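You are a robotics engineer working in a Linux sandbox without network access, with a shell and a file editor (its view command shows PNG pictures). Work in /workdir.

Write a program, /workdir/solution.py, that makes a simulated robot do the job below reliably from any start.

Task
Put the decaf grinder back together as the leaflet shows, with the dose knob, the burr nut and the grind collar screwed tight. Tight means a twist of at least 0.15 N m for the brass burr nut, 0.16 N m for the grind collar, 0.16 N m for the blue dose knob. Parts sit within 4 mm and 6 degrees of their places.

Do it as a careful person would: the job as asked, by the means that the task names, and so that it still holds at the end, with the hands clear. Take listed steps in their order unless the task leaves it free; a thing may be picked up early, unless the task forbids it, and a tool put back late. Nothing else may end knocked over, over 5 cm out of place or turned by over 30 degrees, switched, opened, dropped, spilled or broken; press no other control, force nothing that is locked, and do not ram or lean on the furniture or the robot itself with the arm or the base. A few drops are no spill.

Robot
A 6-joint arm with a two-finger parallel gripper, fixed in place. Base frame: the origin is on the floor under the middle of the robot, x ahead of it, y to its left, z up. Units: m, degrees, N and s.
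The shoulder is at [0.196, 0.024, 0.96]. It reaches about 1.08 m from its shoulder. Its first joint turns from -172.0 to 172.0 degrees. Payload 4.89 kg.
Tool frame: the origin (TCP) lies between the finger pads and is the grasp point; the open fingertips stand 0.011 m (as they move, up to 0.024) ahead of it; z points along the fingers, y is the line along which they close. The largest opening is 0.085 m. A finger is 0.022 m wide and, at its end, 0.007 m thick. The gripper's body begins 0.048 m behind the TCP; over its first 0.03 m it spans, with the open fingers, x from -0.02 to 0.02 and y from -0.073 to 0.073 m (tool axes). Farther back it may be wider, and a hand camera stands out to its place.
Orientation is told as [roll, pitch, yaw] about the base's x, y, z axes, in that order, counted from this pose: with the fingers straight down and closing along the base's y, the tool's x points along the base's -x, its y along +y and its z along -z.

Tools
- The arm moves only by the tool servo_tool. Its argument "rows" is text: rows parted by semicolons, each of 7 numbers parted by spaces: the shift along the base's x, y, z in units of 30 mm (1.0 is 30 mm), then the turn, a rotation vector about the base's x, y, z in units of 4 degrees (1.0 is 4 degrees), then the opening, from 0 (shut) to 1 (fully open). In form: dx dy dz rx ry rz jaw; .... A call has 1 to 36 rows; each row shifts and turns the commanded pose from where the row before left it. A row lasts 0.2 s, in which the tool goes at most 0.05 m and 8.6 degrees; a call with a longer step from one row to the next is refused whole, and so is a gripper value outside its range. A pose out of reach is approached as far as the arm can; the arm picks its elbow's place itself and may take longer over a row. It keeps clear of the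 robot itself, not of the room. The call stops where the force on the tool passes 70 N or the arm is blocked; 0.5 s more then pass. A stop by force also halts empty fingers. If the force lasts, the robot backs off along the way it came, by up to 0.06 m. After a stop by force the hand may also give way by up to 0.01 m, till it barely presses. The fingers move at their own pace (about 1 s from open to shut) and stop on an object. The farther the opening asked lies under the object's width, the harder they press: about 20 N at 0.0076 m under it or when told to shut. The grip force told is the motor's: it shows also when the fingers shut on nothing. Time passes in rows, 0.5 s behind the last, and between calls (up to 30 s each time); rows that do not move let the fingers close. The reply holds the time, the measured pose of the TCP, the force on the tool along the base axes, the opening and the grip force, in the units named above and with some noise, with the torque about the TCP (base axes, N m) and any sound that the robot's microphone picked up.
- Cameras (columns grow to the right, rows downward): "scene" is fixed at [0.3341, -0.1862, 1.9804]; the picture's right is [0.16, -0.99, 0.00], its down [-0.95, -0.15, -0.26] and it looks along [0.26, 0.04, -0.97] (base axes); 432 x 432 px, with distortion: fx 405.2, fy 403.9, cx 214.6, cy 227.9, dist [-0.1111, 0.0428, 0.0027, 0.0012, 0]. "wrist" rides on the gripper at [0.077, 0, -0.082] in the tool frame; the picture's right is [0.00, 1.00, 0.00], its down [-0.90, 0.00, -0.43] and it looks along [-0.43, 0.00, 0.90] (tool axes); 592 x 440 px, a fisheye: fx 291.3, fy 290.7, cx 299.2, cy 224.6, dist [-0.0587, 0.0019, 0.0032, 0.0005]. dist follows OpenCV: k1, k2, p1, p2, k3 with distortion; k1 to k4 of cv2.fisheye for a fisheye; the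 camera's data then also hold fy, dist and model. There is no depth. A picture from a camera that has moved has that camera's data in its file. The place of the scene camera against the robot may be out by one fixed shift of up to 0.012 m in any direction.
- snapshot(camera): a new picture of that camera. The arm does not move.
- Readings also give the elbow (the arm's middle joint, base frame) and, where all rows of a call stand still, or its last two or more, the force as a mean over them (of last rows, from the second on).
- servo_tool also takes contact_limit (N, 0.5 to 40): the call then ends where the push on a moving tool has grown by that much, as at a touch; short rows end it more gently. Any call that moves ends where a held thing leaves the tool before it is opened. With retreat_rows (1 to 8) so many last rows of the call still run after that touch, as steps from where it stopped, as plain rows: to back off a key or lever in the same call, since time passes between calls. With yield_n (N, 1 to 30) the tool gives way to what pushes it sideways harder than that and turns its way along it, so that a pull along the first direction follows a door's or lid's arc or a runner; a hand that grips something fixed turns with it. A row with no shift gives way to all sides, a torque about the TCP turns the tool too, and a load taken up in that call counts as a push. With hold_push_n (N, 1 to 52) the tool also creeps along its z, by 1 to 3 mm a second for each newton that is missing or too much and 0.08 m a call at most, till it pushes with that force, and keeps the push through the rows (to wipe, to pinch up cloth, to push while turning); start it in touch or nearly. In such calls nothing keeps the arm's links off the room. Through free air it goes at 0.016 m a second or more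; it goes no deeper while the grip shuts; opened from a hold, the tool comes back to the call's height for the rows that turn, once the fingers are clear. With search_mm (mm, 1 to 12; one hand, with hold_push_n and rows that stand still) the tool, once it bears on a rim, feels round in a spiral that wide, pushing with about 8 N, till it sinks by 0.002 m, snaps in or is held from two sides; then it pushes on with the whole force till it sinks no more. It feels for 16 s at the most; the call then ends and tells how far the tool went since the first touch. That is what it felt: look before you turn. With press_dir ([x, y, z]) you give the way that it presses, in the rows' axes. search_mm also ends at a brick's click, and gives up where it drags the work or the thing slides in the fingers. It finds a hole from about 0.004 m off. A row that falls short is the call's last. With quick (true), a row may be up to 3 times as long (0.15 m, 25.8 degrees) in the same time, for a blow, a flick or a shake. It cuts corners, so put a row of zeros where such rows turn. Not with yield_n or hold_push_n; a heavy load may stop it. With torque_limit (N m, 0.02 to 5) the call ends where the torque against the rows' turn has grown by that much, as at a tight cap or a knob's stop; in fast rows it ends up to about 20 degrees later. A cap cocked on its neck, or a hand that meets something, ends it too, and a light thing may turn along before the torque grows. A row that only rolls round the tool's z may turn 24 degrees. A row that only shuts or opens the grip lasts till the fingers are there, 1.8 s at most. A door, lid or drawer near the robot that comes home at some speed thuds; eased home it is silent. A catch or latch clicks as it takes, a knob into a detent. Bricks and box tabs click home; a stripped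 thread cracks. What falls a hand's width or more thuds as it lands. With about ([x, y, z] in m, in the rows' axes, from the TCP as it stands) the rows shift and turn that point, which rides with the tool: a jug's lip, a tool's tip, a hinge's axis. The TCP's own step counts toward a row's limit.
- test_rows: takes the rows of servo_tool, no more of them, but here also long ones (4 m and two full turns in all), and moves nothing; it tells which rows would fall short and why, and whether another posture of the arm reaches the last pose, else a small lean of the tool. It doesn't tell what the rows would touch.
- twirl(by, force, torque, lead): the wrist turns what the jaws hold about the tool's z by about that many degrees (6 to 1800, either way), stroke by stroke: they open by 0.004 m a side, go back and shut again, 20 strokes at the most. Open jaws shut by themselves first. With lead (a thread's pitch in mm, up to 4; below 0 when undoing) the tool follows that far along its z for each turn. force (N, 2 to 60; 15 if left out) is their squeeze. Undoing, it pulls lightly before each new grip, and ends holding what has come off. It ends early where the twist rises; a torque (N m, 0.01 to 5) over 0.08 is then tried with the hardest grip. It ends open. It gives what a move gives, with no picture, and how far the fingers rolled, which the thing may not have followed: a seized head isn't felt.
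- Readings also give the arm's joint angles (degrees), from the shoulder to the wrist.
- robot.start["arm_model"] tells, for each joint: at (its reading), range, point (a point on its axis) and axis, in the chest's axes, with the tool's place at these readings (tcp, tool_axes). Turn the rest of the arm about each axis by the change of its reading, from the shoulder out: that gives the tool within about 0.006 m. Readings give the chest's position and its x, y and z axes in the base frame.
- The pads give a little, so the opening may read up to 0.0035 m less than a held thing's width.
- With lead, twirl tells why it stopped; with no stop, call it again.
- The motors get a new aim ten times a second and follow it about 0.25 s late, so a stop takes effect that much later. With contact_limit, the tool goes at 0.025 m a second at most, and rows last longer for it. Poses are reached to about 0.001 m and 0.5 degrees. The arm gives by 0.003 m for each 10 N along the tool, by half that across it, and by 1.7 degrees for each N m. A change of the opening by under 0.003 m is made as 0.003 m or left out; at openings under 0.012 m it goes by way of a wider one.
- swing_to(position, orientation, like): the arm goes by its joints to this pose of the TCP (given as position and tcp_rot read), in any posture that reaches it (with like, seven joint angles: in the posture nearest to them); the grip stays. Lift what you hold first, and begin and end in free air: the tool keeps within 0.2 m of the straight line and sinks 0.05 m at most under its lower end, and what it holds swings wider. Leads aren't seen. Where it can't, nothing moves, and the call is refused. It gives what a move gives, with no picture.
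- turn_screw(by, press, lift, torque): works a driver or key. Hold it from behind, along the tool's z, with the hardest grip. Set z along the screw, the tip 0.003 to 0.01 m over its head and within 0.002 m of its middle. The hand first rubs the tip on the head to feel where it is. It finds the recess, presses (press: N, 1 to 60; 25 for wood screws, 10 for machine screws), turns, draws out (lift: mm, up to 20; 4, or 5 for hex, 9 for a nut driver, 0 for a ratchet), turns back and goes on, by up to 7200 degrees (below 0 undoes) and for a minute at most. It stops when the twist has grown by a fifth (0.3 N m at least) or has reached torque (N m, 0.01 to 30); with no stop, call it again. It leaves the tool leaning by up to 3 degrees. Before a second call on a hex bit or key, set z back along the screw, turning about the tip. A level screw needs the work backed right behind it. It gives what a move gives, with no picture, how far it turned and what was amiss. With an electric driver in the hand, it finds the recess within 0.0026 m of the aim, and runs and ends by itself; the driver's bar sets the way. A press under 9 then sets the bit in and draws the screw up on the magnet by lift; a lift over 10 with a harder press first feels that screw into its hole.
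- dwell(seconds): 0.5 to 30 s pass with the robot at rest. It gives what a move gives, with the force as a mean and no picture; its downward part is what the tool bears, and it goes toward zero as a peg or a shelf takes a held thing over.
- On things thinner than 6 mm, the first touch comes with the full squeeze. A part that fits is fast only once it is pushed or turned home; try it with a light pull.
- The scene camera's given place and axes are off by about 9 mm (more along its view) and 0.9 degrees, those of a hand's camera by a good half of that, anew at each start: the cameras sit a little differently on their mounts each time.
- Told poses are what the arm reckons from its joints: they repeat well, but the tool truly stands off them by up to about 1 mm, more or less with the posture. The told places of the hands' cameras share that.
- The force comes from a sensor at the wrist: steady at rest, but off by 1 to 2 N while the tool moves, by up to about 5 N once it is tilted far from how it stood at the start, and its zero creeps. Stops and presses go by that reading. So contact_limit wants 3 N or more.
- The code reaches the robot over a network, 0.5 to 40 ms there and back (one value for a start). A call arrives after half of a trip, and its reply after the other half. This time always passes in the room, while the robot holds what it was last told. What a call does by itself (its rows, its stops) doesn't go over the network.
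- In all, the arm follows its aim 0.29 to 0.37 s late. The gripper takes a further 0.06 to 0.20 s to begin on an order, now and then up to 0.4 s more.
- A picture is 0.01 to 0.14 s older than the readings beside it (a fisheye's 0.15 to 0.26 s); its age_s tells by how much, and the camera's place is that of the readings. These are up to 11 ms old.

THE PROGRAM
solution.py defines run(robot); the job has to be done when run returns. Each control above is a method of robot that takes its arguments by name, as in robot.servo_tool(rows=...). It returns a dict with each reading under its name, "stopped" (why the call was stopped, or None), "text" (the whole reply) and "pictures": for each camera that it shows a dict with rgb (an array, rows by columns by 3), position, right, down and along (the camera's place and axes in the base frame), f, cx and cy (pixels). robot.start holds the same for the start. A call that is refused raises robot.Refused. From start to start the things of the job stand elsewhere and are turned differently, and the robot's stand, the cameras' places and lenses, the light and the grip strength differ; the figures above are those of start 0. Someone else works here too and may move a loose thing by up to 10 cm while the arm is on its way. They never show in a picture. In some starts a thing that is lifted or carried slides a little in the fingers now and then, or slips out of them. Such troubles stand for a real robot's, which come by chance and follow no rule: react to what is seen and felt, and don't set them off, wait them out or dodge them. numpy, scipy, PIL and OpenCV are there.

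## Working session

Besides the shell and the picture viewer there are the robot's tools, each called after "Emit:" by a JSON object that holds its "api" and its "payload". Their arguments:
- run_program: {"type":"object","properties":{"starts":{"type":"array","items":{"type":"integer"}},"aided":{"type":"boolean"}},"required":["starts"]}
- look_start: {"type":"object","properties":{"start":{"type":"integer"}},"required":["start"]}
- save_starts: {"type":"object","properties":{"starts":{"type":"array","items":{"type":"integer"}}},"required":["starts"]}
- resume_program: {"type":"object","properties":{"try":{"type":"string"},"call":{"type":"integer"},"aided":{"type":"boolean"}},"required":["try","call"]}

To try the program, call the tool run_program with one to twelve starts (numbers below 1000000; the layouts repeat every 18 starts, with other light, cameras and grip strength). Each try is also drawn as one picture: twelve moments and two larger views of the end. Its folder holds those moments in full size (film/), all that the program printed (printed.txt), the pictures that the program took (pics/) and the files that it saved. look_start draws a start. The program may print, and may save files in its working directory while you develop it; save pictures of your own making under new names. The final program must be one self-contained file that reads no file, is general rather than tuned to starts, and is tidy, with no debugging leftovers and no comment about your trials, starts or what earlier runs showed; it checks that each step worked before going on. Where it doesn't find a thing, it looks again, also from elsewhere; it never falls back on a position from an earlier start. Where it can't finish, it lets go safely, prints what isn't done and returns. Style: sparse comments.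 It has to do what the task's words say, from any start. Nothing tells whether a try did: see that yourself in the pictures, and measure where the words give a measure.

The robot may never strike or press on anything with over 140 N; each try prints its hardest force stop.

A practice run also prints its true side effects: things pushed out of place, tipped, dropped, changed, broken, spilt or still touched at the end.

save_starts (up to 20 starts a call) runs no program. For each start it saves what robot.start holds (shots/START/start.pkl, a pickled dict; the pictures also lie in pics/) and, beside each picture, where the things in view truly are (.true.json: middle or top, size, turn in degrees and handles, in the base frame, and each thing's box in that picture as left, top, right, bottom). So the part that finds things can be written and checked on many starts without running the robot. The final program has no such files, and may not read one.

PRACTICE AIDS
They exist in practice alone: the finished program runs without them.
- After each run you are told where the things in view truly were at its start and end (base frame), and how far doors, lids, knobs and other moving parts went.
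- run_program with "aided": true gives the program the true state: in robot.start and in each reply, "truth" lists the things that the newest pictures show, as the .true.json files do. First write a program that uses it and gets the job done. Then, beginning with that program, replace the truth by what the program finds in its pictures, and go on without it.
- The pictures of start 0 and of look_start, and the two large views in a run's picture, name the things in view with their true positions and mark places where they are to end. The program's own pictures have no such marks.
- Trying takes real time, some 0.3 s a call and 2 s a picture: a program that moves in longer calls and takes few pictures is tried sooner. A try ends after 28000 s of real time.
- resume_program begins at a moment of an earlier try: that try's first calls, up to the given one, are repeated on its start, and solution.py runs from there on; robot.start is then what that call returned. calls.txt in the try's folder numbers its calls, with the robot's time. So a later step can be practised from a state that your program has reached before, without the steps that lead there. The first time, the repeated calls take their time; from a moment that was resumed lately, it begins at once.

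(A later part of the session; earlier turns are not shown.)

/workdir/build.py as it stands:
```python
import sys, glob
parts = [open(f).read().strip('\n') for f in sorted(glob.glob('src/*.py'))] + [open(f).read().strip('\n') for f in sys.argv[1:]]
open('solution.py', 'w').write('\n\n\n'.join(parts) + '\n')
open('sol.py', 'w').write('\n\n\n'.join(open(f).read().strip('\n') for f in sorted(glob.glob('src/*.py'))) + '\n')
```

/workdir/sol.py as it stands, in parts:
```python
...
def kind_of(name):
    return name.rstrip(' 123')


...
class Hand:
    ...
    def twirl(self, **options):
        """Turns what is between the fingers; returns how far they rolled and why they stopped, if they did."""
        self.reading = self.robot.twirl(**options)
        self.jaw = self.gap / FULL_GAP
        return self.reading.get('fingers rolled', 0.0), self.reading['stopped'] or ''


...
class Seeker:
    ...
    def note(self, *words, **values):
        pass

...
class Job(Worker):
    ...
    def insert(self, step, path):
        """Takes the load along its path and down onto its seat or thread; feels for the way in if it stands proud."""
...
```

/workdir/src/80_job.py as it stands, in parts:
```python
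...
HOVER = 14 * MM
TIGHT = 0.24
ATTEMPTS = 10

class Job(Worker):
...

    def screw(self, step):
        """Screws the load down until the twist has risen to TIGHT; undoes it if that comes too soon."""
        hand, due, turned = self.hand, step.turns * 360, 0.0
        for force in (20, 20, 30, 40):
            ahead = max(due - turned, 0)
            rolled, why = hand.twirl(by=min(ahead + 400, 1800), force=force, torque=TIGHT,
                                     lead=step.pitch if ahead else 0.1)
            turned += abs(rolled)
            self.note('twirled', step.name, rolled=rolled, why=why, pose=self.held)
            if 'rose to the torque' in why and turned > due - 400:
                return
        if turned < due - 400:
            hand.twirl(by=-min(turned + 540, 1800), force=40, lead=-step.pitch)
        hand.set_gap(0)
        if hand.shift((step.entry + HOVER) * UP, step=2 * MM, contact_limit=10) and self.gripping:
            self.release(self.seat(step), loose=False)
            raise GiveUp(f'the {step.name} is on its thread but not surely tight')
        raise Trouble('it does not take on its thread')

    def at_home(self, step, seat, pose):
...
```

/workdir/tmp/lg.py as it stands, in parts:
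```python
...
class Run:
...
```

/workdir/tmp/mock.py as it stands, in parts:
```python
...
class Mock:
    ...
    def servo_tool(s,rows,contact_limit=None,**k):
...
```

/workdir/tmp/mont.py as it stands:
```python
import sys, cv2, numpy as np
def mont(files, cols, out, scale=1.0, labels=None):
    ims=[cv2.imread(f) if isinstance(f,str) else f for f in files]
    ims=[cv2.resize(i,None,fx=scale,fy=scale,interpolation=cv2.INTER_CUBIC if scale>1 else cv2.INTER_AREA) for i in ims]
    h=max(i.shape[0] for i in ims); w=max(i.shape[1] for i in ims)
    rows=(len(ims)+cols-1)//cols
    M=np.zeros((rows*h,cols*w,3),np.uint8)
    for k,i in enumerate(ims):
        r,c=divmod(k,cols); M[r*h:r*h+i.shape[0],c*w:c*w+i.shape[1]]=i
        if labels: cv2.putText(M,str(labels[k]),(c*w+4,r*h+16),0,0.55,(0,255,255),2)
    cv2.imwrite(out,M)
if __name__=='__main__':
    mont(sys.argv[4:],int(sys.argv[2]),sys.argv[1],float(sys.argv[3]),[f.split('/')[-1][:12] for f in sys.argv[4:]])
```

```bash
cd /workdir && cat > tmp/gs.py <<'EOF'
import sys; sys.path.insert(0,'tmp')
from lg import *
for f in sorted(glob.glob(f'runs/013*')):
    R=Run(f)
    out=[]
    for e in R.L:
        if e['what']=='note' and e['words'][0]=='gripped' and e['words'][1] in('knob','nut','collar'):
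            c=[k for k in R.L if k['what']=='call' and k['call']<e['call']][-1]
            out.append((e['words'][1],c['reading']['gripper_force'],round(c['reading']['finger_gap']*1000,1)))
    print(f,out)
EOF
python3 tmp/gs.py; python3 tmp/lg.py 013_start49 150 166 | cut -c1-260; cat runs/013_start49/calls.txt | sed -n 155,166p | cut -c1-200
```

```text
runs/013_start38 [('knob', 40.6, 24.1), ('nut', 40.5, 20.7), ('collar', 40.0, 56.1)]
runs/013_start41 [('knob', 32.5, 24.4), ('nut', 33.2, 20.4), ('collar', 32.6, 55.6)]
runs/013_start43 [('knob', 33.4, 24.8), ('nut', 32.8, 20.8), ('collar', 32.0, 55.6)]
runs/013_start49 [('knob', 20.7, 24.9), ('nut', 20.8, 20.9)]
runs/013_start51 [('knob', 37.9, 23.9), ('nut', 37.3, 20.8), ('collar', 36.9, 55.9)]
runs/013_start52 [('knob', 27.0, 24.8), ('nut', 27.0, 20.8)]
runs/013_start55 [('knob', 23.5, 24.7), ('nut', 23.6, 20.4), ('collar', 23.7, 55.9)]
runs/013_start62 [('knob', 28.6, 24.8), ('nut', 29.6, 20.3), ('nut', 28.6, 20.6), ('nut', 28.6, 20.3), ('nut', 28.9, 20.6), ('collar', 29.0, 55.3)]
     ('sight', 'nut') {'score': 0.79, 'newest': 0.79, 'pose': [-35.4, 192.1, 0.1], 'old': [-35.1, 191.7, 0.1], 'perched': False}
151 442.8 servo 2 {} [-35, 192, 55] [0, 0, 0] [0.5, -0.2, 0.3] [0.02, 0.06, -0.01] 33.9  
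152 444.9 servo 7 {'contact_limit': 5} [-36, 192, 28] [0, 0, 0] [0.4, -0.4, 0.0] [0.05, 0.05, 0.0] 33.9  
153 446.1 servo 1 {} [-36, 192, 28] [0, 0, 0] [0.3, -0.6, 0.4] [0.08, 0.05, 0.01] 20.9  
     ('gripped', 'nut') {'pose': [-35.0, 191.8, 0.2], 'old': [-35.4, 192.0, 0.1], 'tool': [-35.4, 192.0, 27.5]}
155 453.1 servo 30 {} [0, 0, 248] [0, 0, -15] [0.5, 0.0, 0.0] [0.0, 0.07, 0.01] 20.9  
     ('hover', 'nut') {'pose': [0.2, -0.2, 220.8], 'old': [0.2, -0.2, 220.7]}
157 454.2 servo 2 {} [0, 0, 248] [0, 0, -15] [0.4, 0.0, -0.1] [0.0, 0.06, 0.01] 20.9  
158 456.0 servo 5 {'contact_limit': 4} [0, 1, 231] [0, 0, -15] [0.0, -0.6, 0.5] [0.11, 0.03, 0.03] 20.3 stopped in row 5: the force on the tool changed by as much a 
     ('lowered', 'nut') {'height': np.float64(0.0), 'pose': [0.1, 0.2, 203.8]}
159 519.9 twirl 1 {'by': 1800, 'force': 20, 'torque': 0.24, 'lead': 1.25} [0, 0, 229] [0, 0, -165] [0.2, -0.3, -0.1] [0.03, 0.02, 0.0] 31.6  ['fingers rolled: 1050.0', 'strokes: 7']
     ('twirled', 'nut') {'rolled': 1050.0, 'why': '', 'pose': [-0.2, 0.6, 201.7]}
160 581.7 twirl 1 {'by': 1510.0, 'force': 20, 'torque': 0.24, 'lead': 1.25} [0, 0, 226] [0, 1, -164] [0.0, -0.4, -0.6] [0.04, -0.01, 0.0] 31.6  ['fingers rolled: 900.0', 'strokes: 6']
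     ('twirled', 'nut') {'rolled': 900.0, 'why': '', 'pose': [-0.3, 0.5, 199.1]}
161 636.7 twirl 1 {'by': 610.0, 'force': 30, 'torque': 0.24, 'lead': 1.25} [0, 0, 225] [1, 1, -54] [0.7, -0.2, -0.5] [0.03, 0.09, 0.0] 31.9  ['fingers rolled: 610.0', 'strokes: 5']
     ('twirled', 'nut') {'rolled': 610.0, 'why': '', 'pose': [-0.0, 0.2, 198.3]}
162 683.1 twirl 1 {'by': 400, 'force': 40, 'torque': 0.24, 'lead': 0.1} [0, 0, 226] [1, 0, -34] [-0.1, -0.4, -0.6] [0.06, -0.03, 0.01] 31.9  ['fingers rolled: 400.0', 'strokes: 6']
     ('twirled', 'nut') {'rolled': 400.0, 'why': '', 'pose': [0.4, -0.0, 198.8]}
163 684.4 servo 1 {} [0, 0, 226] [1, 0, -34] [0.1, -0.3, -0.4] [0.06, -0.05, 0.02] 20.9  
164 685.8 servo 13 {'contact_limit': 10} [0, 0, 226] [1, 0, -34] [-1.7, -0.2, -0.2] [0.03, 0.03, -0.04] 20.9 stopped in row 5: the force on the tool changed by as much a 
165 686.9 servo 1 {} [0, 0, 226] [2, 0, -34] [0.1, -0.3, -0.3] [0.04, 0.0, 0.01] 28.1  
166 688.8 servo 6 {} [-1, -1, 276] [2, 0, -34] [0.7, -0.6, -0.6] [0.09, 0.09, 0.01] 28.1  
155 453.1 s servo_tool
156 453.1 s snapshot
157 454.2 s servo_tool
158 456.0 s servo_tool
159 519.9 s twirl
160 581.7 s twirl
161 636.7 s twirl
162 683.1 s twirl
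163 684.4 s servo_tool
164 685.8 s servo_tool
165 686.9 s servo_tool
166 688.8 s servo_tool
```

```bash
cd /workdir
cat > solution.py <<'EOF'
def brief(r):
    return [r['time_s'], r['position'][2], r['tcp_rot'][2], r.get('fingers rolled'), r.get('strokes'), r['ft_torque'], r['gripper_force'], r['stopped']]


def probe(robot):
    r = robot.servo_tool(rows='0 0 0 0 0 0 0')
    r = robot.servo_tool(rows='0 0 0 0 0 0 0;' * 3 + '0 0 0 0 0 0 0')
    print('  shut', brief(r))
    for _ in range(8):
        r = robot.servo_tool(rows='0 0 0 0 0 -0.75 0;0 0 0 0 0 0 0')
        print('  roll', brief(r))
    robot.servo_tool(rows='0 0 0 0 0 0 0.37')
    robot.servo_tool(rows='0 0 0 0 0 2 0.37;0 0 0 0 0 2 0.37;0 0 0 0 0 2 0.37;0 0 0 0 0 0 0.37')


def run(robot):
    r = robot.twirl(by=600, force=20, torque=0.12, lead=1.25)
    print(0.12, brief(r)); print(r['text'][:900])
    for torque in (0.15, 0.17, 0.19, 0.21, 0.24):
        r = robot.twirl(by=60, force=60, torque=torque, lead=0.1)
        print(torque, brief(r))
    probe(robot)
    for torque in (0.21, 0.19, 0.17):
        r = robot.twirl(by=60, force=60, torque=torque, lead=0.1)
        print(torque, brief(r))
EOF
```

```text
(no output)
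```

Emit:
{"api": "resume_program", "payload": {"try": "013_start49", "call": 160}}

```text
start 49: the program ran to its end; ended at 769 s after 21 calls; force stops 0; side effects: none; picture: runs/014_start49/film.png
truly, at the start (base frame, m): grounds pan middle [0.622, -0.308, 0.753], turned 3.0 degrees; dosing star middle [0.694, -0.156, 0.753], turned -52.0 degrees; green sweeper middle [0.59, -0.117, 0.748], turned -132.0 degrees; clear doser ring middle [0.745, -0.27, 0.771], turned -90.0 degrees; silver doser lid middle [0.776, -0.391, 0.755], turned -1.0 degrees; lower burr middle [0.557, -0.008, 0.753], turned -153.0 degrees; upper burr carrier middle [0.901, 0.214, 0.767], turned 9.0 degrees; red stop pin middle [0.827, 0.138, 0.763], turned -67.0 degrees; bean hopper middle [0.769, -0.131, 0.779], turned -103.0 degrees; finger guard middle [0.956, -0.349, 0.77], turned 127.0 degrees; black hopper lid middle [1.084, -0.258, 0.755], turned 54.0 degrees; blue dose knob middle [0.811, 0.302, 0.747], turned -144.0 degrees; brass burr nut middle [0.785, 0.192, 0.747], turned -39.0 degrees; grind collar middle [0.84, 0.411, 0.769], turned 22.0 degrees
truly, at the end (base frame, m): grounds pan middle [0.69, 0.0, 0.771], turned -90.0 degrees; dosing star middle [0.7, 0.0, 0.848], turned -30.0 degrees; clear doser ring middle [0.701, -0.001, 0.866], turned -74.0 degrees; silver doser lid middle [0.701, 0.0, 0.906], turned 29.0 degrees; lower burr middle [0.821, 0.0, 0.923], turned -152.0 degrees; small spring middle [0.589, 0.096, 0.748], turned 115.0 degrees; small spring middle [0.728, 0.266, 0.748], turned 55.0 degrees; small spring middle [0.728, 0.111, 0.748], turned -68.0 degrees; upper burr carrier middle [0.901, 0.214, 0.767], turned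 9.0 degrees; red stop pin middle [0.827, 0.138, 0.763], turned -67.0 degrees; bean hopper middle [0.763, -0.164, 0.778], turned -113.0 degrees; finger guard middle [0.956, -0.349, 0.77], turned 127.0 degrees; black hopper lid middle [1.084, -0.258, 0.755], turned 54.0 degrees; brass burr nut middle [0.82, 0.0, 0.942], turned -59.0 degrees; grind collar middle [0.84, 0.411, 0.769], turned 22.0 degrees; decaf grinder body middle [0.807, -0.001, 0.845], turned -90.0 degrees
0.12 [615.1, 0.9655, -16.1, 201.0, 4, [0.07, -0.02, 0.01], 0.0, 'the twist at the wrist rose to the torque asked for']
time_s: 615.1
position: [0.8198, 0.0001, 0.9655]
tcp_rot: [0.5, -0.3, -16.1]
ft_force: [0.0, -0.5, -0.4]
mean force: [0.0, -0.59, -0.49]
ft_torque: [0.07, -0.02, 0.01]
finger_gap: 0.0316
gripper_force: 0.0
joint angles: [-10.3, 38.4, 0.0, 64.4, 103.0, 89.5, 5.7]
elbow: [0.3211, -0.04, 1.2931]
chest position: [-0.0001, -0.0, 0.96]
chest axes: [[1.0, 0.0, 0.0], [0.0, 1.0, 0.0], [0.0, 0.0, 1.0]]
fingers rolled: 201.0
strokes: 4
stopped: the twist at the wrist rose to the torque asked for
0.15 [628.3, 0.9655, -18.0, 0.0, 2, [0.04, 0.05, 0.0], 0.1, 'the twist at the wrist rose to the torque asked for']
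0.17 [636.6, 0.9654, -78.0, 60.0, 1, [0.06, 0.0, 0.01], 0.2, None]
0.19 [653.3, 0.9654, -105.8, 46.0, 2, [0.06, -0.02, 0.0], 0.1, 'the twist at the wrist rose to the torque asked for']
0.21 [668.5, 0.9654, -108.4, 28.0, 2, [0.01, 0.03, 0.02], 0.1, 'the twist at the wrist rose to the torque asked for']
0.24 [692.1, 0.9656, -105.6, 60.0, 2, [0.08, 0.06, 0.02], 0.0, None]
  shut [694.9, 0.9656, -105.6, None, None, [0.01, 0.0, 0.05], 20.3, None]
  roll [696.0, 0.9656, -108.3, None, None, [0.11, 0.03, 0.24], 20.7, None]
  roll [697.0, 0.9656, -111.4, None, None, [0.09, -0.02, 0.2], 20.6, None]
  roll [698.1, 0.9656, -114.5, None, None, [0.06, -0.04, 0.17], 21.0, None]
  roll [699.2, 0.9656, -117.5, None, None, [0.06, -0.03, 0.15], 21.3, None]
  roll [700.3, 0.9655, -120.6, None, None, [0.08, -0.02, 0.12], 21.6, None]
  roll [701.4, 0.9655, -123.6, None, None, [0.09, -0.03, 0.08], 20.8, None]
  roll [702.5, 0.9655, -126.5, None, None, [0.06, -0.05, 0.06], 20.8, None]
  roll [703.6, 0.9655, -129.6, None, None, [0.07, -0.07, 0.04], 20.6, None]
0.21 [714.2, 0.9655, -165.6, 60.0, 1, [0.04, 0.01, 0.01], 0.1, None]
0.19 [735.3, 0.9656, -107.0, 0.0, 2, [0.03, -0.04, 0.01], 0.0, 'the twist at the wrist rose to the torque asked for']
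0.17 [768.6, 0.9656, -106.1, 51.0, 4, [0.01, -0.03, 0.02], 0.1, 'the twist at the wrist rose to the torque asked for']
```

```bash
cd /workdir && cat tmp/ed.py
python3 - <<'EOF'
import re
p='src/80_job.py'; s=open(p).read()
a=s.index("    def screw(self, step):"); b=s.index("        if turned < due - 400:")
s=s[:a]+'''    def screw(self, step):
        """Screws the load down until the twist rises, asking for less, though still enough, while the fingers slip.

        A part that binds too soon is undone.
        """
        hand, due, turned, binds = self.hand, step.turns * 360, 0.0, 0
        for torque in TWISTS:
            ahead = max(due - turned, 0)
            rolled, why = hand.twirl(by=min(ahead + 400, 1800), force=20 if ahead > 720 else 40, torque=torque,
                                     lead=step.pitch if ahead else 0.1)
            turned += abs(rolled)
            self.note('twirled', step.name, rolled=rolled, why=why, pose=self.held)
            if 'rose to the torque' in why:
                if turned > due - 400:
                    return
                binds += 1
                if binds == 3:
                    break
'''+s[b:]
s=s.replace("TIGHT = 0.24\n","TWISTS = (0.24, 0.24, 0.24, 0.22, 0.2, 0.2, 0.19, 0.18, 0.17)\n")
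open(p,'w').write(s)
EOF
cat > tmp/sc.py <<'EOF'
import sys; sys.path.insert(0,'tmp')
from lg import *
import collections
S=collections.defaultdict(list)
for d in sys.argv[1:]:
  for f in sorted(glob.glob(f'runs/{d}*')):
    try: R=Run(f)
    except Exception as e: continue
    for e in R.notes:
        w,v=e['words'],e['values']
        if w[0] in('sight','seen','stray'): S[w[0],kind_of(w[1])].append((round(v['score'],2),f[-2:].strip('t'),e['call']))
        if w[0] in('lowered','searched'): S[w[0],kind_of(w[1])].append((-round(v['height']*1000,1),f[-2:].strip('t'),e['call']))
for k in sorted(S):
    x=sorted(S[k]); print(k,len(x),'med',x[len(x)//2][0],'low',x[:4])
EOF
python3 tmp/sc.py 013; for f in runs/013*; do echo $f; cat $f/printed.txt; done
```

```text
def sub(path, *pairs):
    s=open(path).read()
    for a,b in zip(pairs[::2],pairs[1::2]):
        assert s.count(a)>=1,(path,a[:60])
        s=s.replace(a,b)
    open(path,'w').write(s)
def cut(path,a,b,new):
    s=open(path).read(); i=s.index(a); j=s.index(b,i) if b else len(s)
    open(path,'w').write(s[:i]+new+s[j:])
('lowered', 'burr') 8 med -0.0 low [(np.float64(-35.6), '51', 150), (np.float64(-0.3), '55', 152), (np.float64(-0.1), '41', 152), (np.float64(-0.0), '38', 161)]
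('lowered', 'carrier') 6 med -0.7 low [(np.float64(-5.9), '51', 261), (np.float64(-0.8), '38', 255), (np.float64(-0.7), '55', 245), (np.float64(-0.7), '62', 344)]
('lowered', 'collar') 6 med -0.1 low [(np.float64(-0.3), '51', 279), (np.float64(-0.2), '62', 363), (np.float64(-0.1), '38', 271), (np.float64(-0.1), '55', 261)]
('lowered', 'doser lid') 8 med 0.1 low [(np.float64(-0.8), '55', 132), (np.float64(-0.3), '49', 127), (np.float64(-0.2), '41', 134), (np.float64(0.0), '52', 168)]
('lowered', 'guard') 6 med 0.2 low [(np.float64(-1.4), '51', 342), (np.float64(-0.8), '38', 327), (np.float64(-0.6), '62', 422), (np.float64(0.2), '55', 320)]
('lowered', 'hopper') 6 med 0.1 low [(np.float64(-0.1), '51', 320), (np.float64(-0.0), '55', 301), (np.float64(0.1), '41', 300), (np.float64(0.1), '62', 405)]
('lowered', 'hopper lid') 6 med -0.1 low [(np.float64(-2.2), '43', 357), (np.float64(-0.3), '55', 341), (np.float64(-0.2), '38', 343), (np.float64(-0.1), '62', 505)]
('lowered', 'knob') 8 med 0.1 low [(np.float64(-0.2), '52', 110), (np.float64(-0.1), '55', 87), (np.float64(-0.0), '41', 93), (np.float64(-0.0), '62', 88)]
('lowered', 'nut') 8 med -0.0 low [(np.float64(-0.5), '41', 173), (np.float64(-0.3), '49', 158), (np.float64(-0.3), '51', 172), (np.float64(-0.2), '55', 168)]
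('lowered', 'pan') 8 med 0.7 low [(np.float64(0.1), '51', 40), (np.float64(0.1), '52', 40), (np.float64(0.6), '38', 40), (np.float64(0.6), '41', 41)]
('lowered', 'pin') 6 med 0.1 low [(np.float64(-20.5), '55', 284), (np.float64(-1.3), '43', 307), (np.float64(-0.4), '41', 285), (np.float64(0.1), '51', 302)]
('lowered', 'ring') 8 med -0.1 low [(np.float64(-0.6), '55', 111), (np.float64(-0.5), '38', 124), (np.float64(-0.2), '41', 113), (np.float64(-0.2), '52', 130)]
('lowered', 'spring') 18 med -0.4 low [(np.float64(-20.9), '43', 248), (np.float64(-16.8), '41', 194), (np.float64(-1.0), '41', 213), (np.float64(-0.8), '55', 229)]
('lowered', 'star') 8 med -0.2 low [(np.float64(-0.6), '55', 55), (np.float64(-0.2), '38', 56), (np.float64(-0.2), '41', 58), (np.float64(-0.2), '49', 56)]
('lowered', 'sweeper') 8 med -0.2 low [(np.float64(-14.6), '38', 77), (np.float64(-0.3), '41', 75), (np.float64(-0.3), '55', 71), (np.float64(-0.2), '49', 71)]
('searched', 'burr') 1 med 0.2 low [(np.float64(0.2), '51', 151)]
('searched', 'carrier') 1 med -0.4 low [(np.float64(-0.4), '51', 262)]
('searched', 'pin') 1 med 0.0 low [(np.float64(0.0), '55', 285)]
('searched', 'spring') 2 med 0.1 low [(np.float64(-0.5), '41', 195), (np.float64(0.1), '43', 249)]
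('searched', 'sweeper') 1 med -0.1 low [(np.float64(-0.1), '38', 78)]
('seen', 'burr') 8 med 0.84 low [(0.77, '51', 154), (0.8, '41', 155), (0.83, '43', 176), (0.83, '55', 155)]
('seen', 'carrier') 6 med 0.44 low [(0.42, '38', 258), (0.43, '43', 271), (0.43, '62', 347), (0.44, '41', 253)]
('seen', 'collar') 6 med 0.69 low [(0.64, '55', 266), (0.67, '62', 368), (0.69, '38', 276), (0.69, '51', 284)]
('seen', 'doser lid') 8 med 0.77 low [(0.66, '52', 171), (0.72, '43', 137), (0.72, '49', 130), (0.75, '62', 149)]
('seen', 'guard') 6 med 0.7 low [(0.6, '41', 325), (0.67, '62', 425), (0.68, '55', 323), (0.7, '51', 345)]
('seen', 'hopper') 6 med 0.7 low [(0.69, '41', 303), (0.69, '43', 326), (0.69, '62', 408), (0.7, '55', 304)]
('seen', 'hopper lid') 6 med 0.84 low [(0.76, '43', 360), (0.78, '51', 364), (0.82, '41', 341), (0.84, '55', 344)]
('seen', 'knob') 8 med 0.73 low [(0.66, '51', 102), (0.68, '55', 93), (0.72, '52', 116), (0.73, '38', 105)]
('seen', 'nut') 6 med 0.55 low [(0.54, '43', 195), (0.54, '51', 178), (0.55, '38', 186), (0.55, '41', 179)]
('seen', 'pan') 8 med 0.62 low [(0.52, '38', 43), (0.53, '51', 43), (0.54, '43', 47), (0.58, '41', 44)]
('seen', 'pin') 6 med 0.62 low [(0.57, '41', 288), (0.6, '38', 294), (0.61, '62', 389), (0.62, '55', 288)]
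('seen', 'ring') 8 med 0.64 low [(0.54, '49', 112), (0.6, '41', 116), (0.62, '62', 128), (0.63, '38', 127)]
('seen', 'spring') 18 med 0.79 low [(0.62, '38', 242), (0.68, '55', 232), (0.69, '51', 246), (0.73, '43', 232)]
('seen', 'star') 8 med 0.52 low [(0.46, '43', 62), (0.47, '62', 58), (0.49, '51', 64), (0.51, '55', 58)]
('seen', 'sweeper') 8 med 0.67 low [(0.59, '43', 77), (0.59, '52', 96), (0.59, '55', 74), (0.63, '38', 81)]
('sight', 'burr') 18 med 0.71 low [(0.58, '38', 147), (0.58, '52', 174), (0.59, '43', 140), (0.62, '49', 133)]
('sight', 'carrier') 12 med 0.53 low [(0.4, '43', 257), (0.45, '41', 240), (0.45, '43', 255), (0.47, '38', 247)]
('sight', 'collar') 12 med 0.75 low [(0.71, '55', 253), (0.72, '38', 263), (0.73, '41', 258), (0.74, '43', 276)]
('sight', 'doser lid') 18 med 0.86 low [(0.74, '41', 121), (0.74, '43', 121), (0.75, '49', 117), (0.75, '51', 122)]
('sight', 'guard') 12 med 0.8 low [(0.77, '62', 411), (0.78, '43', 329), (0.79, '51', 326), (0.8, '38', 318)]
('sight', 'hopper') 12 med 0.72 low [(0.66, '55', 293), (0.68, '55', 291), (0.69, '43', 315), (0.69, '51', 310)]
('sight', 'hopper lid') 18 med 0.86 low [(0.76, '62', 428), (0.79, '62', 495), (0.82, '62', 430), (0.82, '62', 474)]
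('sight', 'knob') 16 med 0.86 low [(0.78, '55', 79), (0.82, '38', 86), (0.82, '41', 83), (0.82, '51', 84)]
('sight', 'nut') 25 med 0.79 low [(0.27, '62', 209), (0.34, '62', 196), (0.46, '62', 194), (0.51, '62', 235)]
('sight', 'pan') 16 med 0.83 low [(0.61, '51', 31), (0.7, '55', 31), (0.71, '41', 31), (0.72, '38', 31)]
('sight', 'pin') 12 med 0.77 low [(0.6, '55', 271), (0.64, '55', 269), (0.65, '51', 289), (0.7, '38', 281)]
('sight', 'ring') 19 med 0.52 low [(-0.04, '62', 103), (-0.03, '62', 99), (0.28, '49', 97), (0.45, '41', 102)]
('sight', 'spring') 36 med 0.96 low [(0.9, '41', 186), (0.9, '41', 188), (0.91, '43', 204), (0.91, '43', 222)]
('sight', 'star') 18 med 0.61 low [(0.46, '49', 48), (0.56, '43', 52), (0.58, '41', 49), (0.58, '52', 69)]
('sight', 'sweeper') 16 med 0.83 low [(0.79, '49', 62), (0.8, '43', 65), (0.81, '41', 64), (0.81, '51', 69)]
('stray', 'burr') 7 med 0.79 low [(0.76, '62', 79), (0.78, '51', 82), (0.79, '41', 81), (0.79, '55', 77)]
('stray', 'carrier') 13 med 0.52 low [(0.38, '41', 140), (0.42, '52', 190), (0.43, '52', 174), (0.47, '49', 77)]
('stray', 'collar') 15 med 0.74 low [(0.68, '38', 245), (0.68, '55', 235), (0.71, '51', 136), (0.71, '52', 190)]
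('stray', 'doser lid') 13 med 0.87 low [(0.79, '55', 96), (0.83, '62', 29), (0.84, '43', 103), (0.85, '49', 95)]
('stray', 'guard') 9 med 0.83 low [(0.8, '55', 96), (0.82, '41', 119), (0.82, '55', 117), (0.83, '38', 84)]
('stray', 'hopper') 1 med 0.64 low [(0.64, '49', 46)]
('stray', 'hopper lid') 11 med 0.87 low [(0.81, '51', 105), (0.83, '51', 308), (0.84, '38', 297), (0.86, '43', 103)]
('stray', 'knob') 3 med 0.88 low [(0.87, '52', 82), (0.88, '52', 29), (0.88, '62', 61)]
('stray', 'nut') 4 med 0.83 low [(0.54, '43', 80), (0.58, '49', 77), (0.83, '41', 81), (0.85, '52', 174)]
('stray', 'pin') 17 med 0.69 low [(0.59, '52', 82), (0.59, '55', 77), (0.59, '55', 202), (0.67, '43', 140)]
('stray', 'ring') 14 med 0.54 low [(0.41, '41', 47), (0.46, '41', 29), (0.46, '49', 46), (0.52, '38', 29)]
('stray', 'spring') 38 med 0.97 low [(0.92, '43', 65), (0.93, '41', 81), (0.93, '43', 202), (0.94, '43', 179)]
('stray', 'star') 8 med 0.54 low [(0.48, '49', 29), (0.49, '55', 29), (0.52, '51', 29), (0.53, '43', 29)]
('stray', 'sweeper') 7 med 0.81 low [(0.77, '41', 47), (0.77, '55', 46), (0.81, '43', 29), (0.81, '55', 29)]
runs/013_start38
The grinder is assembled.
time 992.0 calls 347 cpu 66
runs/013_start41
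The grinder is assembled.
time 1039.0 calls 342 cpu 67
runs/013_start43
burr: it slipped out of the fingers
The grinder is assembled.
time 1047.8 calls 361 cpu 64
runs/013_start49
Stopped: the nut is on its thread but not surely tight. Not done: nut, spring 1, spring 2, spring 3, carrier, collar, pin, hopper, guard, hopper lid.
time 691.3 calls 167 cpu 48
runs/013_start51
The grinder is assembled.
time 1053.8 calls 365 cpu 62
runs/013_start52
star: it slipped out of the fingers
doser lid: it slipped out of the fingers
Stopped: the nut is on its thread but not surely tight. Not done: nut, spring 1, spring 2, spring 3, carrier, collar, pin, hopper, guard, hopper lid.
time 764.5 calls 213 cpu 51
runs/013_start55
The grinder is assembled.
time 1061.5 calls 345 cpu 66
runs/013_start62
ring: it is not where it was
nut: it slipped out of the fingers
nut: the fingers missed it
hopper lid: it slipped out of the fingers
hopper lid: it slipped out of the fingers
hopper lid: it slipped out of the fingers
The grinder is assembled.
time 1276.6 calls 509 cpu 100
```

```bash
cd /workdir && python3 build.py dev/log.py && timeout 500 python3 tmp/mock.py 0.1 0 2>&1 | tail -8; rm -rf tmp/src_run015; cp -r src tmp/src_run015; python3 build.py dev/log.py; grep -n "TWISTS" solution.py
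```

```text
   mock slip spring 2 90
spring 2: it slipped out of the fingers
The grinder is assembled.
runs/010_start0 cpu 19 sim 845 pics 104 picks 18 {} ('spring 2', 90, [-76.0, 84.0, 6.0], {'grinder': 1, 'pan': 32})
1807:TWISTS = (0.24, 0.24, 0.24, 0.22, 0.2, 0.2, 0.19, 0.18, 0.17)
1883:        for torque in TWISTS:
```

Emit:
{"api": "run_program", "payload": {"starts": [64,65,66,67,68,69,70,71,72,73,75,78], "aided": true}}

```text
start 64: the program ran to its end; ended at 1072 s after 355 calls; force stops 0; side effects: none; picture: runs/015_start64/film.png
truly, at the start (base frame, m): grounds pan middle [0.52, -0.276, 0.753], turned -155.0 degrees; dosing star middle [0.666, -0.144, 0.753], turned -87.0 degrees; green sweeper middle [0.58, -0.15, 0.748], turned 62.0 degrees; clear doser ring middle [0.682, -0.263, 0.771], turned -14.0 degrees; silver doser lid middle [0.647, -0.444, 0.755], turned 105.0 degrees; lower burr middle [0.703, 0.183, 0.753], turned 16.0 degrees; small spring middle [0.539, 0.256, 0.748], turned -68.0 degrees; upper burr carrier middle [0.849, 0.169, 0.767], turned -89.0 degrees; red stop pin middle [0.544, 0.115, 0.763], turned -4.0 degrees; bean hopper middle [0.937, -0.105, 0.778], turned 37.0 degrees; finger guard middle [0.816, -0.362, 0.77], turned -53.0 degrees; black hopper lid middle [0.941, -0.329, 0.755], turned -71.0 degrees; blue dose knob middle [0.535, 0.192, 0.747], turned -132.0 degrees; brass burr nut middle [0.664, 0.299, 0.747], turned -170.0 degrees; grind collar middle [0.806, 0.321, 0.769], turned 2.0 degrees; decaf grinder body middle [0.757, -0.002, 0.845], turned -90.0 degrees
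truly, at the end (base frame, m): grounds pan middle [0.639, 0.0, 0.771], turned -90.0 degrees; clear doser ring middle [0.65, -0.001, 0.866], turned 2.0 degrees; silver doser lid middle [0.651, 0.0, 0.906], turned 135.0 degrees; red stop pin middle [0.77, -0.069, 0.913], turned -79.0 degrees; bean hopper middle [0.77, -0.001, 1.014], turned 34.0 degrees; black hopper lid middle [0.77, 0.0, 1.073], turned -56.0 degrees; grind collar middle [0.77, 0.0, 0.947], turned -28.0 degrees; decaf grinder body middle [0.757, -0.002, 0.845], turned -90.0 degrees
burr: it slipped out of the fingers
The grinder is assembled.
time 1071.8 calls 355 cpu 71

start 65: the program ran to its end; ended at 1085 s after 374 calls; force stops 0; side effects: none; picture: runs/015_start65/film.png
truly, at the start (base frame, m): grounds pan middle [0.551, -0.184, 0.753], turned -5.0 degrees; dosing star middle [0.664, -0.089, 0.753], turned -87.0 degrees; green sweeper middle [0.532, -0.066, 0.748], turned -68.0 degrees; clear doser ring middle [0.693, -0.204, 0.771], turned -100.0 degrees; silver doser lid middle [0.659, -0.397, 0.755], turned -106.0 degrees; lower burr middle [0.519, 0.202, 0.753], turned -111.0 degrees; upper burr carrier middle [0.845, 0.205, 0.767], turned 161.0 degrees; red stop pin middle [0.753, 0.198, 0.763], turned -42.0 degrees; bean hopper middle [0.847, -0.108, 0.795], turned -81.0 degrees; finger guard middle [0.527, -0.33, 0.77], turned -175.0 degrees; black hopper lid middle [0.949, -0.38, 0.755], turned 145.0 degrees; blue dose knob middle [0.88, 0.384, 0.747], turned 138.0 degrees; brass burr nut middle [0.826, 0.427, 0.747], turned -150.0 degrees; grind collar middle [0.629, 0.494, 0.769], turned 134.0 degrees
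truly, at the end (base frame, m): grounds pan middle [0.64, 0.05, 0.771], turned -90.0 degrees; clear doser ring middle [0.65, 0.05, 0.866], turned -85.0 degrees; silver doser lid middle [0.649, 0.05, 0.906], turned -76.0 degrees; red stop pin middle [0.77, -0.019, 0.913], turned -131.0 degrees; bean hopper middle [0.77, 0.051, 1.014], turned -66.0 degrees; black hopper lid middle [0.77, 0.051, 1.073], turned 175.0 degrees; grind collar middle [0.77, 0.05, 0.947], turned 93.0 degrees; decaf grinder body middle [0.757, 0.048, 0.845], turned -90.0 degrees
spring 3: the fingers met something on their way
The grinder is assembled.
time 1085.4 calls 374 cpu 67

start 66: the program ran to its end; ended at 1020 s after 339 calls; force stops 0; side effects: none; picture: runs/015_start66/film.png
truly, at the start (base frame, m): grounds pan middle [0.274, -0.443, 0.753], turned -47.0 degrees; dosing star middle [0.504, -0.427, 0.753], turned -134.0 degrees; green sweeper middle [0.363, -0.358, 0.748], turned -34.0 degrees; clear doser ring middle [0.379, -0.505, 0.771], turned -142.0 degrees; silver doser lid middle [0.289, -0.641, 0.755], turned 60.0 degrees; lower burr middle [0.517, -0.178, 0.753], turned -123.0 degrees; upper burr carrier middle [0.745, -0.25, 0.767], turned -123.0 degrees; red stop pin middle [0.48, -0.36, 0.763], turned 87.0 degrees; bean hopper middle [0.741, -0.585, 0.79], turned 136.0 degrees; finger guard middle [0.417, -0.809, 0.77], turned 166.0 degrees; black hopper lid middle [0.489, -0.676, 0.755], turned -156.0 degrees; blue dose knob middle [0.802, 0.011, 0.747], turned 59.0 degrees; brass burr nut middle [0.696, -0.183, 0.747], turned 89.0 degrees; grind collar middle [0.88, -0.133, 0.769], turned 75.0 degrees; peg board middle [0.668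, -0.116, 0.751], turned -135.0 degrees
truly, at the end (base frame, m): grounds pan middle [0.558, -0.274, 0.771], turned -135.0 degrees; clear doser ring middle [0.566, -0.282, 0.866], turned -112.0 degrees; silver doser lid middle [0.565, -0.283, 0.906], turned 106.0 degrees; bean hopper middle [0.651, -0.367, 1.014], turned 135.0 degrees; black hopper lid middle [0.651, -0.367, 1.073], turned -125.0 degrees; grind collar middle [0.651, -0.367, 0.947], turned 48.0 degrees; decaf grinder body middle [0.64, -0.359, 0.845], turned -135.0 degrees
The grinder is assembled.
time 1020.2 calls 339 cpu 68

start 67: the program ran to its end; ended at 1067 s after 376 calls; force stops 0; side effects: none; picture: runs/015_start67/film.png
truly, at the start (base frame, m): grounds pan middle [0.622, -0.308, 0.753], turned 3.0 degrees; dosing star middle [0.694, -0.156, 0.753], turned -52.0 degrees; green sweeper middle [0.59, -0.117, 0.748], turned -132.0 degrees; clear doser ring middle [0.745, -0.27, 0.771], turned -90.0 degrees; silver doser lid middle [0.776, -0.391, 0.755], turned -1.0 degrees; lower burr middle [0.557, -0.008, 0.753], turned -153.0 degrees; small spring middle [0.589, 0.096, 0.748], turned 115.0 degrees; upper burr carrier middle [0.901, 0.214, 0.767], turned 9.0 degrees; red stop pin middle [0.827, 0.138, 0.763], turned -67.0 degrees; bean hopper middle [0.769, -0.131, 0.779], turned -103.0 degrees; finger guard middle [0.956, -0.349, 0.77], turned 127.0 degrees; black hopper lid middle [1.084, -0.258, 0.755], turned 54.0 degrees; blue dose knob middle [0.811, 0.302, 0.747], turned -144.0 degrees; brass burr nut middle [0.785, 0.192, 0.747], turned -39.0 degrees; grind collar middle [0.84, 0.411, 0.769], turned 22.0 degrees
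truly, at the end (base frame, m): grounds pan middle [0.69, 0.0, 0.771], turned -90.0 degrees; dosing star middle [0.7, 0.0, 0.848], turned -30.0 degrees; clear doser ring middle [0.701, 0.0, 0.866], turned -75.0 degrees; silver doser lid middle [0.701, 0.001, 0.906], turned 29.0 degrees; bean hopper middle [0.82, 0.001, 1.014], turned -120.0 degrees; black hopper lid middle [0.82, 0.002, 1.073], turned 70.0 degrees; grind collar middle [0.82, 0.0, 0.947], turned -8.0 degrees; decaf grinder body middle [0.807, -0.002, 0.845], turned -90.0 degrees
sweeper: it is not where it was
The grinder is assembled.
time 1067.0 calls 376 cpu 77

start 68: the program ran to its end; ended at 1088 s after 365 calls; force stops 0; side effects: none; picture: runs/015_start68/film.png
truly, at the start (base frame, m): grounds pan middle [0.186, -0.423, 0.753], turned -41.0 degrees; dosing star middle [0.317, -0.38, 0.753], turned -157.0 degrees; green sweeper middle [0.334, -0.236, 0.748], turned 72.0 degrees; clear doser ring middle [0.271, -0.511, 0.771], turned -136.0 degrees; silver doser lid middle [0.146, -0.61, 0.755], turned -16.0 degrees; lower burr middle [0.663, 0.033, 0.753], turned 161.0 degrees; upper burr carrier middle [0.668, -0.201, 0.767], turned -150.0 degrees; red stop pin middle [0.578, -0.287, 0.763], turned -109.0 degrees; bean hopper middle [0.609, -0.623, 0.79], turned -176.0 degrees; finger guard middle [0.384, -0.825, 0.77], turned -106.0 degrees; black hopper lid middle [0.343, -0.637, 0.755], turned -144.0 degrees; blue dose knob middle [0.862, -0.055, 0.747], turned -148.0 degrees; brass burr nut middle [0.624, -0.125, 0.747], turned 70.0 degrees; grind collar middle [0.793, -0.129, 0.769], turned 139.0 degrees; decaf grinder body middle [0.499, -0.359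, 0.845], turned -135.0 degrees; peg board middle [0.527, -0.116, 0.751], turned -135.0 degrees
truly, at the end (base frame, m): grounds pan middle [0.418, -0.276, 0.771], turned -135.0 degrees; dosing star middle [0.424, -0.283, 0.848], turned -135.0 degrees; clear doser ring middle [0.425, -0.283, 0.866], turned -105.0 degrees; silver doser lid middle [0.425, -0.283, 0.906], turned 32.0 degrees; bean hopper middle [0.509, -0.367, 1.014], turned -176.0 degrees; black hopper lid middle [0.508, -0.368, 1.073], turned -113.0 degrees; grind collar middle [0.509, -0.367, 0.947], turned 111.0 degrees; decaf grinder body middle [0.499, -0.359, 0.845], turned -135.0 degrees
The grinder is assembled.
time 1088.0 calls 365 cpu 75

start 69: the program ran to its end; ended at 1087 s after 345 calls; force stops 0; side effects: none; picture: runs/015_start69/film.png
truly, at the start (base frame, m): grounds pan middle [0.411, -0.209, 0.753], turned 71.0 degrees; dosing star middle [0.535, -0.148, 0.753], turned 100.0 degrees; green sweeper middle [0.39, -0.004, 0.748], turned -57.0 degrees; clear doser ring middle [0.545, -0.27, 0.771], turned -90.0 degrees; silver doser lid middle [0.498, -0.401, 0.755], turned 22.0 degrees; lower burr middle [0.558, 0.166, 0.753], turned -3.0 degrees; small spring middle [0.414, 0.364, 0.748], turned -43.0 degrees; small spring middle [0.365, 0.098, 0.748], turned 17.0 degrees; upper burr carrier middle [0.661, 0.145, 0.767], turned 7.0 degrees; red stop pin middle [0.499, 0.125, 0.763], turned -127.0 degrees; bean hopper middle [0.855, -0.064, 0.79], turned 3.0 degrees; finger guard middle [0.855, -0.381, 0.77], turned -84.0 degrees; black hopper lid middle [0.715, -0.306, 0.755], turned -82.0 degrees; blue dose knob middle [0.386, 0.208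, 0.747], turned 29.0 degrees; brass burr nut middle [0.554, 0.443, 0.747], turned 1.0 degrees; grind collar middle [0.58, 0.3, 0.769], turned 72.0 degrees
truly, at the end (base frame, m): grounds pan middle [0.49, 0.0, 0.771], turned -90.0 degrees; dosing star middle [0.5, 0.0, 0.848], turned 90.0 degrees; clear doser ring middle [0.501, 0.0, 0.866], turned -60.0 degrees; silver doser lid middle [0.501, 0.001, 0.906], turned 68.0 degrees; bean hopper middle [0.621, 0.0, 1.014], turned 3.0 degrees; black hopper lid middle [0.621, -0.001, 1.073], turned -66.0 degrees; grind collar middle [0.62, 0.0, 0.947], turned 44.0 degrees; decaf grinder body middle [0.607, -0.002, 0.845], turned -90.0 degrees
The grinder is assembled.
time 1086.6 calls 345 cpu 69

start 70: the program ran to its end; ended at 1027 s after 352 calls; force stops 0; side effects: none; picture: runs/015_start70/film.png
truly, at the start (base frame, m): grounds pan middle [0.659, -0.273, 0.753], turned 5.0 degrees; dosing star middle [0.785, -0.212, 0.753], turned -25.0 degrees; green sweeper middle [0.637, -0.146, 0.748], turned -37.0 degrees; clear doser ring middle [0.798, -0.344, 0.771], turned -91.0 degrees; silver doser lid middle [0.714, -0.501, 0.755], turned 164.0 degrees; lower burr middle [0.816, 0.102, 0.753], turned -60.0 degrees; upper burr carrier middle [0.935, 0.18, 0.767], turned -115.0 degrees; red stop pin middle [0.594, 0.034, 0.763], turned -19.0 degrees; bean hopper middle [1.103, -0.153, 0.79], turned 79.0 degrees; finger guard middle [0.849, -0.474, 0.77], turned -16.0 degrees; black hopper lid middle [1.065, -0.349, 0.755], turned 53.0 degrees; blue dose knob middle [0.643, -0.082, 0.747], turned -70.0 degrees; brass burr nut middle [0.814, 0.227, 0.747], turned -172.0 degrees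; grind collar middle [0.878, 0.332, 0.769], turned -22.0 degrees
truly, at the end (base frame, m): grounds pan middle [0.74, -0.05, 0.771], turned -90.0 degrees; clear doser ring middle [0.751, -0.05, 0.866], turned -76.0 degrees; silver doser lid middle [0.751, -0.05, 0.906], turned -166.0 degrees; red stop pin middle [0.87, -0.119, 0.913], turned -94.0 degrees; bean hopper middle [0.87, -0.05, 1.014], turned 80.0 degrees; black hopper lid middle [0.87, -0.051, 1.073], turned 69.0 degrees; grind collar middle [0.87, -0.05, 0.947], turned -41.0 degrees; decaf grinder body middle [0.857, -0.052, 0.845], turned -90.0 degrees
The grinder is assembled.
time 1026.9 calls 352 cpu 70

start 71: the program ran to its end; ended at 1087 s after 369 calls; force stops 0; side effects: none; picture: runs/015_start71/film.png
truly, at the start (base frame, m): grounds pan middle [0.549, -0.277, 0.753], turned -92.0 degrees; dosing star middle [0.706, -0.193, 0.753], turned -92.0 degrees; green sweeper middle [0.513, -0.046, 0.748], turned 74.0 degrees; clear doser ring middle [0.705, -0.299, 0.771], turned -85.0 degrees; silver doser lid middle [0.595, -0.453, 0.755], turned -105.0 degrees; lower burr middle [0.708, 0.198, 0.753], turned -85.0 degrees; small spring middle [0.516, 0.244, 0.748], turned 156.0 degrees; small spring middle [0.541, 0.164, 0.748], turned 8.0 degrees; upper burr carrier middle [0.83, 0.175, 0.767], turned 46.0 degrees; red stop pin middle [0.515, 0.109, 0.763], turned -110.0 degrees; bean hopper middle [0.883, -0.167, 0.79], turned 149.0 degrees; finger guard middle [0.698, -0.437, 0.77], turned 90.0 degrees; black hopper lid middle [0.846, -0.322, 0.755], turned -89.0 degrees; blue dose knob middle [0.544, 0.049, 0.747], turned -45.0 degrees; brass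 burr nut middle [0.657, 0.415, 0.747], turned -55.0 degrees; grind collar middle [0.797, 0.358, 0.769], turned 39.0 degrees
truly, at the end (base frame, m): grounds pan middle [0.64, -0.001, 0.771], turned -90.0 degrees; clear doser ring middle [0.65, 0.0, 0.866], turned -55.0 degrees; silver doser lid middle [0.65, -0.001, 0.906], turned -60.0 degrees; bean hopper middle [0.77, -0.001, 1.014], turned 165.0 degrees; black hopper lid middle [0.77, -0.001, 1.073], turned -73.0 degrees; grind collar middle [0.77, 0.0, 0.947], turned 11.0 degrees; decaf grinder body middle [0.756, -0.002, 0.845], turned -90.0 degrees
The grinder is assembled.
time 1086.7 calls 369 cpu 64

start 72: the program ran to its end; ended at 1152 s after 454 calls; force stops 0; side effects: none; picture: runs/015_start72/film.png
truly, at the start (base frame, m): grounds pan middle [0.502, -0.411, 0.753], turned -2.0 degrees; dosing star middle [0.613, -0.283, 0.753], turned -106.0 degrees; green sweeper middle [0.493, -0.237, 0.748], turned 130.0 degrees; clear doser ring middle [0.617, -0.423, 0.771], turned -84.0 degrees; silver doser lid middle [0.519, -0.56, 0.755], turned -52.0 degrees; lower burr middle [0.658, 0.08, 0.753], turned -67.0 degrees; upper burr carrier middle [0.778, 0.064, 0.767], turned 78.0 degrees; red stop pin middle [0.47, 0.085, 0.763], turned -45.0 degrees; bean hopper middle [0.856, -0.269, 0.79], turned 113.0 degrees; finger guard middle [0.673, -0.526, 0.77], turned 46.0 degrees; black hopper lid middle [0.823, -0.445, 0.755], turned -113.0 degrees; blue dose knob middle [0.6, 0.29, 0.747], turned -34.0 degrees; brass burr nut middle [0.708, 0.332, 0.747], turned -49.0 degrees; grind collar middle [0.744, 0.222, 0.769], turned -24.0 degrees
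truly, at the end (base frame, m): grounds pan middle [0.591, -0.1, 0.771], turned -90.0 degrees; clear doser ring middle [0.601, -0.1, 0.866], turned -53.0 degrees; silver doser lid middle [0.601, -0.099, 0.906], turned -22.0 degrees; red stop pin middle [0.72, -0.169, 0.913], turned -120.0 degrees; bean hopper middle [0.721, -0.1, 1.014], turned 112.0 degrees; black hopper lid middle [0.72, -0.1, 1.073], turned -98.0 degrees; grind collar middle [0.72, -0.1, 0.947], turned -50.0 degrees; decaf grinder body middle [0.707, -0.101, 0.845], turned -90.0 degrees
pan: it slipped out of the fingers
burr: it slipped out of the fingers
collar: it slipped out of the fingers
collar: it slipped out of the fingers
The grinder is assembled.
time 1151.8 calls 454 cpu 75

start 73: the program ran to its end; ended at 1180 s after 362 calls; force stops 0; side effects: none; picture: runs/015_start73/film.png
truly, at the start (base frame, m): grounds pan middle [0.16, -0.585, 0.753], turned -40.0 degrees; dosing star middle [0.346, -0.602, 0.753], turned -141.0 degrees; green sweeper middle [0.269, -0.673, 0.748], turned 78.0 degrees; clear doser ring middle [0.266, -0.909, 0.771], turned -54.0 degrees; silver doser lid middle [0.054, -0.747, 0.755], turned -75.0 degrees; lower burr middle [0.657, -0.151, 0.753], turned -40.0 degrees; upper burr carrier middle [0.659, -0.412, 0.767], turned -47.0 degrees; red stop pin middle [0.611, -0.219, 0.771], turned -13.0 degrees; bean hopper middle [0.441, -0.669, 0.795], turned -134.0 degrees; finger guard middle [0.147, -0.807, 0.77], turned -55.0 degrees; black hopper lid middle [0.447, -0.871, 0.755], turned -115.0 degrees; blue dose knob middle [0.607, -0.338, 0.747], turned 167.0 degrees; brass burr nut middle [0.484, -0.179, 0.747],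 turned -86.0 degrees; grind collar middle [0.803, -0.294, 0.769], turned -59.0 degrees
truly, at the end (base frame, m): grounds pan middle [0.417, -0.417, 0.771], turned -135.0 degrees; clear doser ring middle [0.425, -0.423, 0.866], turned -24.0 degrees; silver doser lid middle [0.425, -0.423, 0.906], turned -29.0 degrees; red stop pin middle [0.461, -0.557, 0.913], turned -103.0 degrees; bean hopper middle [0.51, -0.509, 1.014], turned -119.0 degrees; black hopper lid middle [0.509, -0.509, 1.073], turned -99.0 degrees; grind collar middle [0.509, -0.509, 0.947], turned -89.0 degrees; decaf grinder body middle [0.499, -0.5, 0.845], turned -135.0 degrees
The grinder is assembled.
time 1179.6 calls 362 cpu 65

start 75: the program ran to its end; ended at 1352 s after 551 calls; force stops 0; side effects: none; picture: runs/015_start75/film.png
truly, at the start (base frame, m): grounds pan middle [0.587, -0.339, 0.753], turned 0.0 degrees; dosing star middle [0.645, -0.21, 0.753], turned -84.0 degrees; green sweeper middle [0.571, -0.215, 0.748], turned -99.0 degrees; clear doser ring middle [0.815, -0.538, 0.771], turned -104.0 degrees; silver doser lid middle [0.59, -0.487, 0.755], turned 155.0 degrees; lower burr middle [0.517, -0.038, 0.753], turned 22.0 degrees; small spring middle [0.583, 0.173, 0.756], turned 16.0 degrees; small spring middle [0.728, 0.211, 0.748], turned -77.0 degrees; upper burr carrier middle [0.848, 0.111, 0.767], turned -73.0 degrees; red stop pin middle [0.549, 0.175, 0.763], turned -114.0 degrees; bean hopper middle [0.814, -0.231, 0.795], turned -86.0 degrees; finger guard middle [0.713, -0.379, 0.77], turned 146.0 degrees; black hopper lid middle [0.946, -0.362, 0.755], turned 89.0 degrees; blue dose knob middle [0.537, 0.309, 0.747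], turned -68.0 degrees; brass burr nut middle [0.724, 0.143, 0.747], turned 21.0 degrees; grind collar middle [0.823, 0.249, 0.769], turned -96.0 degrees
truly, at the end (base frame, m): grounds pan middle [0.637, -0.051, 0.771], turned -90.0 degrees; dosing star middle [0.65, -0.05, 0.848], turned -90.0 degrees; clear doser ring middle [0.65, -0.05, 0.866], turned -60.0 degrees; silver doser lid middle [0.65, -0.051, 0.906], turned -167.0 degrees; upper burr carrier middle [0.78, -0.05, 0.951], turned -90.0 degrees; red stop pin middle [0.549, 0.175, 0.763], turned -114.0 degrees; bean hopper middle [0.814, -0.231, 0.795], turned -86.0 degrees; finger guard middle [0.713, -0.379, 0.77], turned 146.0 degrees; black hopper lid middle [0.946, -0.362, 0.755], turned 89.0 degrees; grind collar middle [0.77, -0.05, 0.953], turned -114.0 degrees; decaf grinder body middle [0.757, -0.052, 0.845], turned -90.0 degrees
pan: it slipped out of the fingers
star: it slipped out of the fingers
ring: it slipped out of the fingers
doser lid: it slipped out of the fingers
spring 2: the fingers missed it
collar: it slipped out of the fingers
collar: it slipped out of the fingers
collar: it slipped out of the fingers
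collar: it slipped out of the fingers
collar: it slipped out of the fingers
collar: it slipped out of the fingers
collar: it slipped out of the fingers
collar: it slipped out of the fingers
collar: it slipped out of the fingers
collar: it slipped out of the fingers
Stopped: the collar could not be fitted. Not done: collar, pin, hopper, guard, hopper lid.
time 1352.0 calls 551 cpu 132

start 78: the program ran to its end; ended at 1034 s after 345 calls; force stops 0; side effects: none; picture: runs/015_start78/film.png
truly, at the start (base frame, m): grounds pan middle [0.453, -0.408, 0.753], turned 4.0 degrees; dosing star middle [0.599, -0.191, 0.753], turned -93.0 degrees; green sweeper middle [0.507, -0.266, 0.748], turned -14.0 degrees; clear doser ring middle [0.63, -0.339, 0.771], turned -82.0 degrees; silver doser lid middle [0.592, -0.478, 0.755], turned -48.0 degrees; lower burr middle [0.636, 0.099, 0.753], turned -9.0 degrees; small spring middle [0.447, 0.332, 0.748], turned -36.0 degrees; small spring middle [0.436, 0.088, 0.748], turned -105.0 degrees; small spring middle [0.53, 0.299, 0.748], turned 54.0 degrees; upper burr carrier middle [0.756, 0.103, 0.767], turned -83.0 degrees; red stop pin middle [0.424, -0.203, 0.763], turned 105.0 degrees; bean hopper middle [0.836, -0.18, 0.778], turned 103.0 degrees; finger guard middle [0.78, -0.445, 0.77], turned 178.0 degrees; black hopper lid middle [0.88, -0.347, 0.755], turned -3.0 degrees; blue dose knob middle [0.576, 0.168, 0.747], turned 159.0 degrees; brass burr nut middle [0.763, 0.196, 0.747], turned 75.0 degrees
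truly, at the end (base frame, m): grounds pan middle [0.539, -0.051, 0.771], turned -90.0 degrees; clear doser ring middle [0.55, -0.051, 0.866], turned -66.0 degrees; silver doser lid middle [0.549, -0.05, 0.906], turned -18.0 degrees; bean hopper middle [0.67, -0.051, 1.014], turned 95.0 degrees; black hopper lid middle [0.67, -0.051, 1.073], turned 13.0 degrees; grind collar middle [0.67, -0.05, 0.947], turned 159.0 degrees; decaf grinder body middle [0.657, -0.051, 0.845], turned -90.0 degrees
The grinder is assembled.
time 1034.3 calls 345 cpu 65
```

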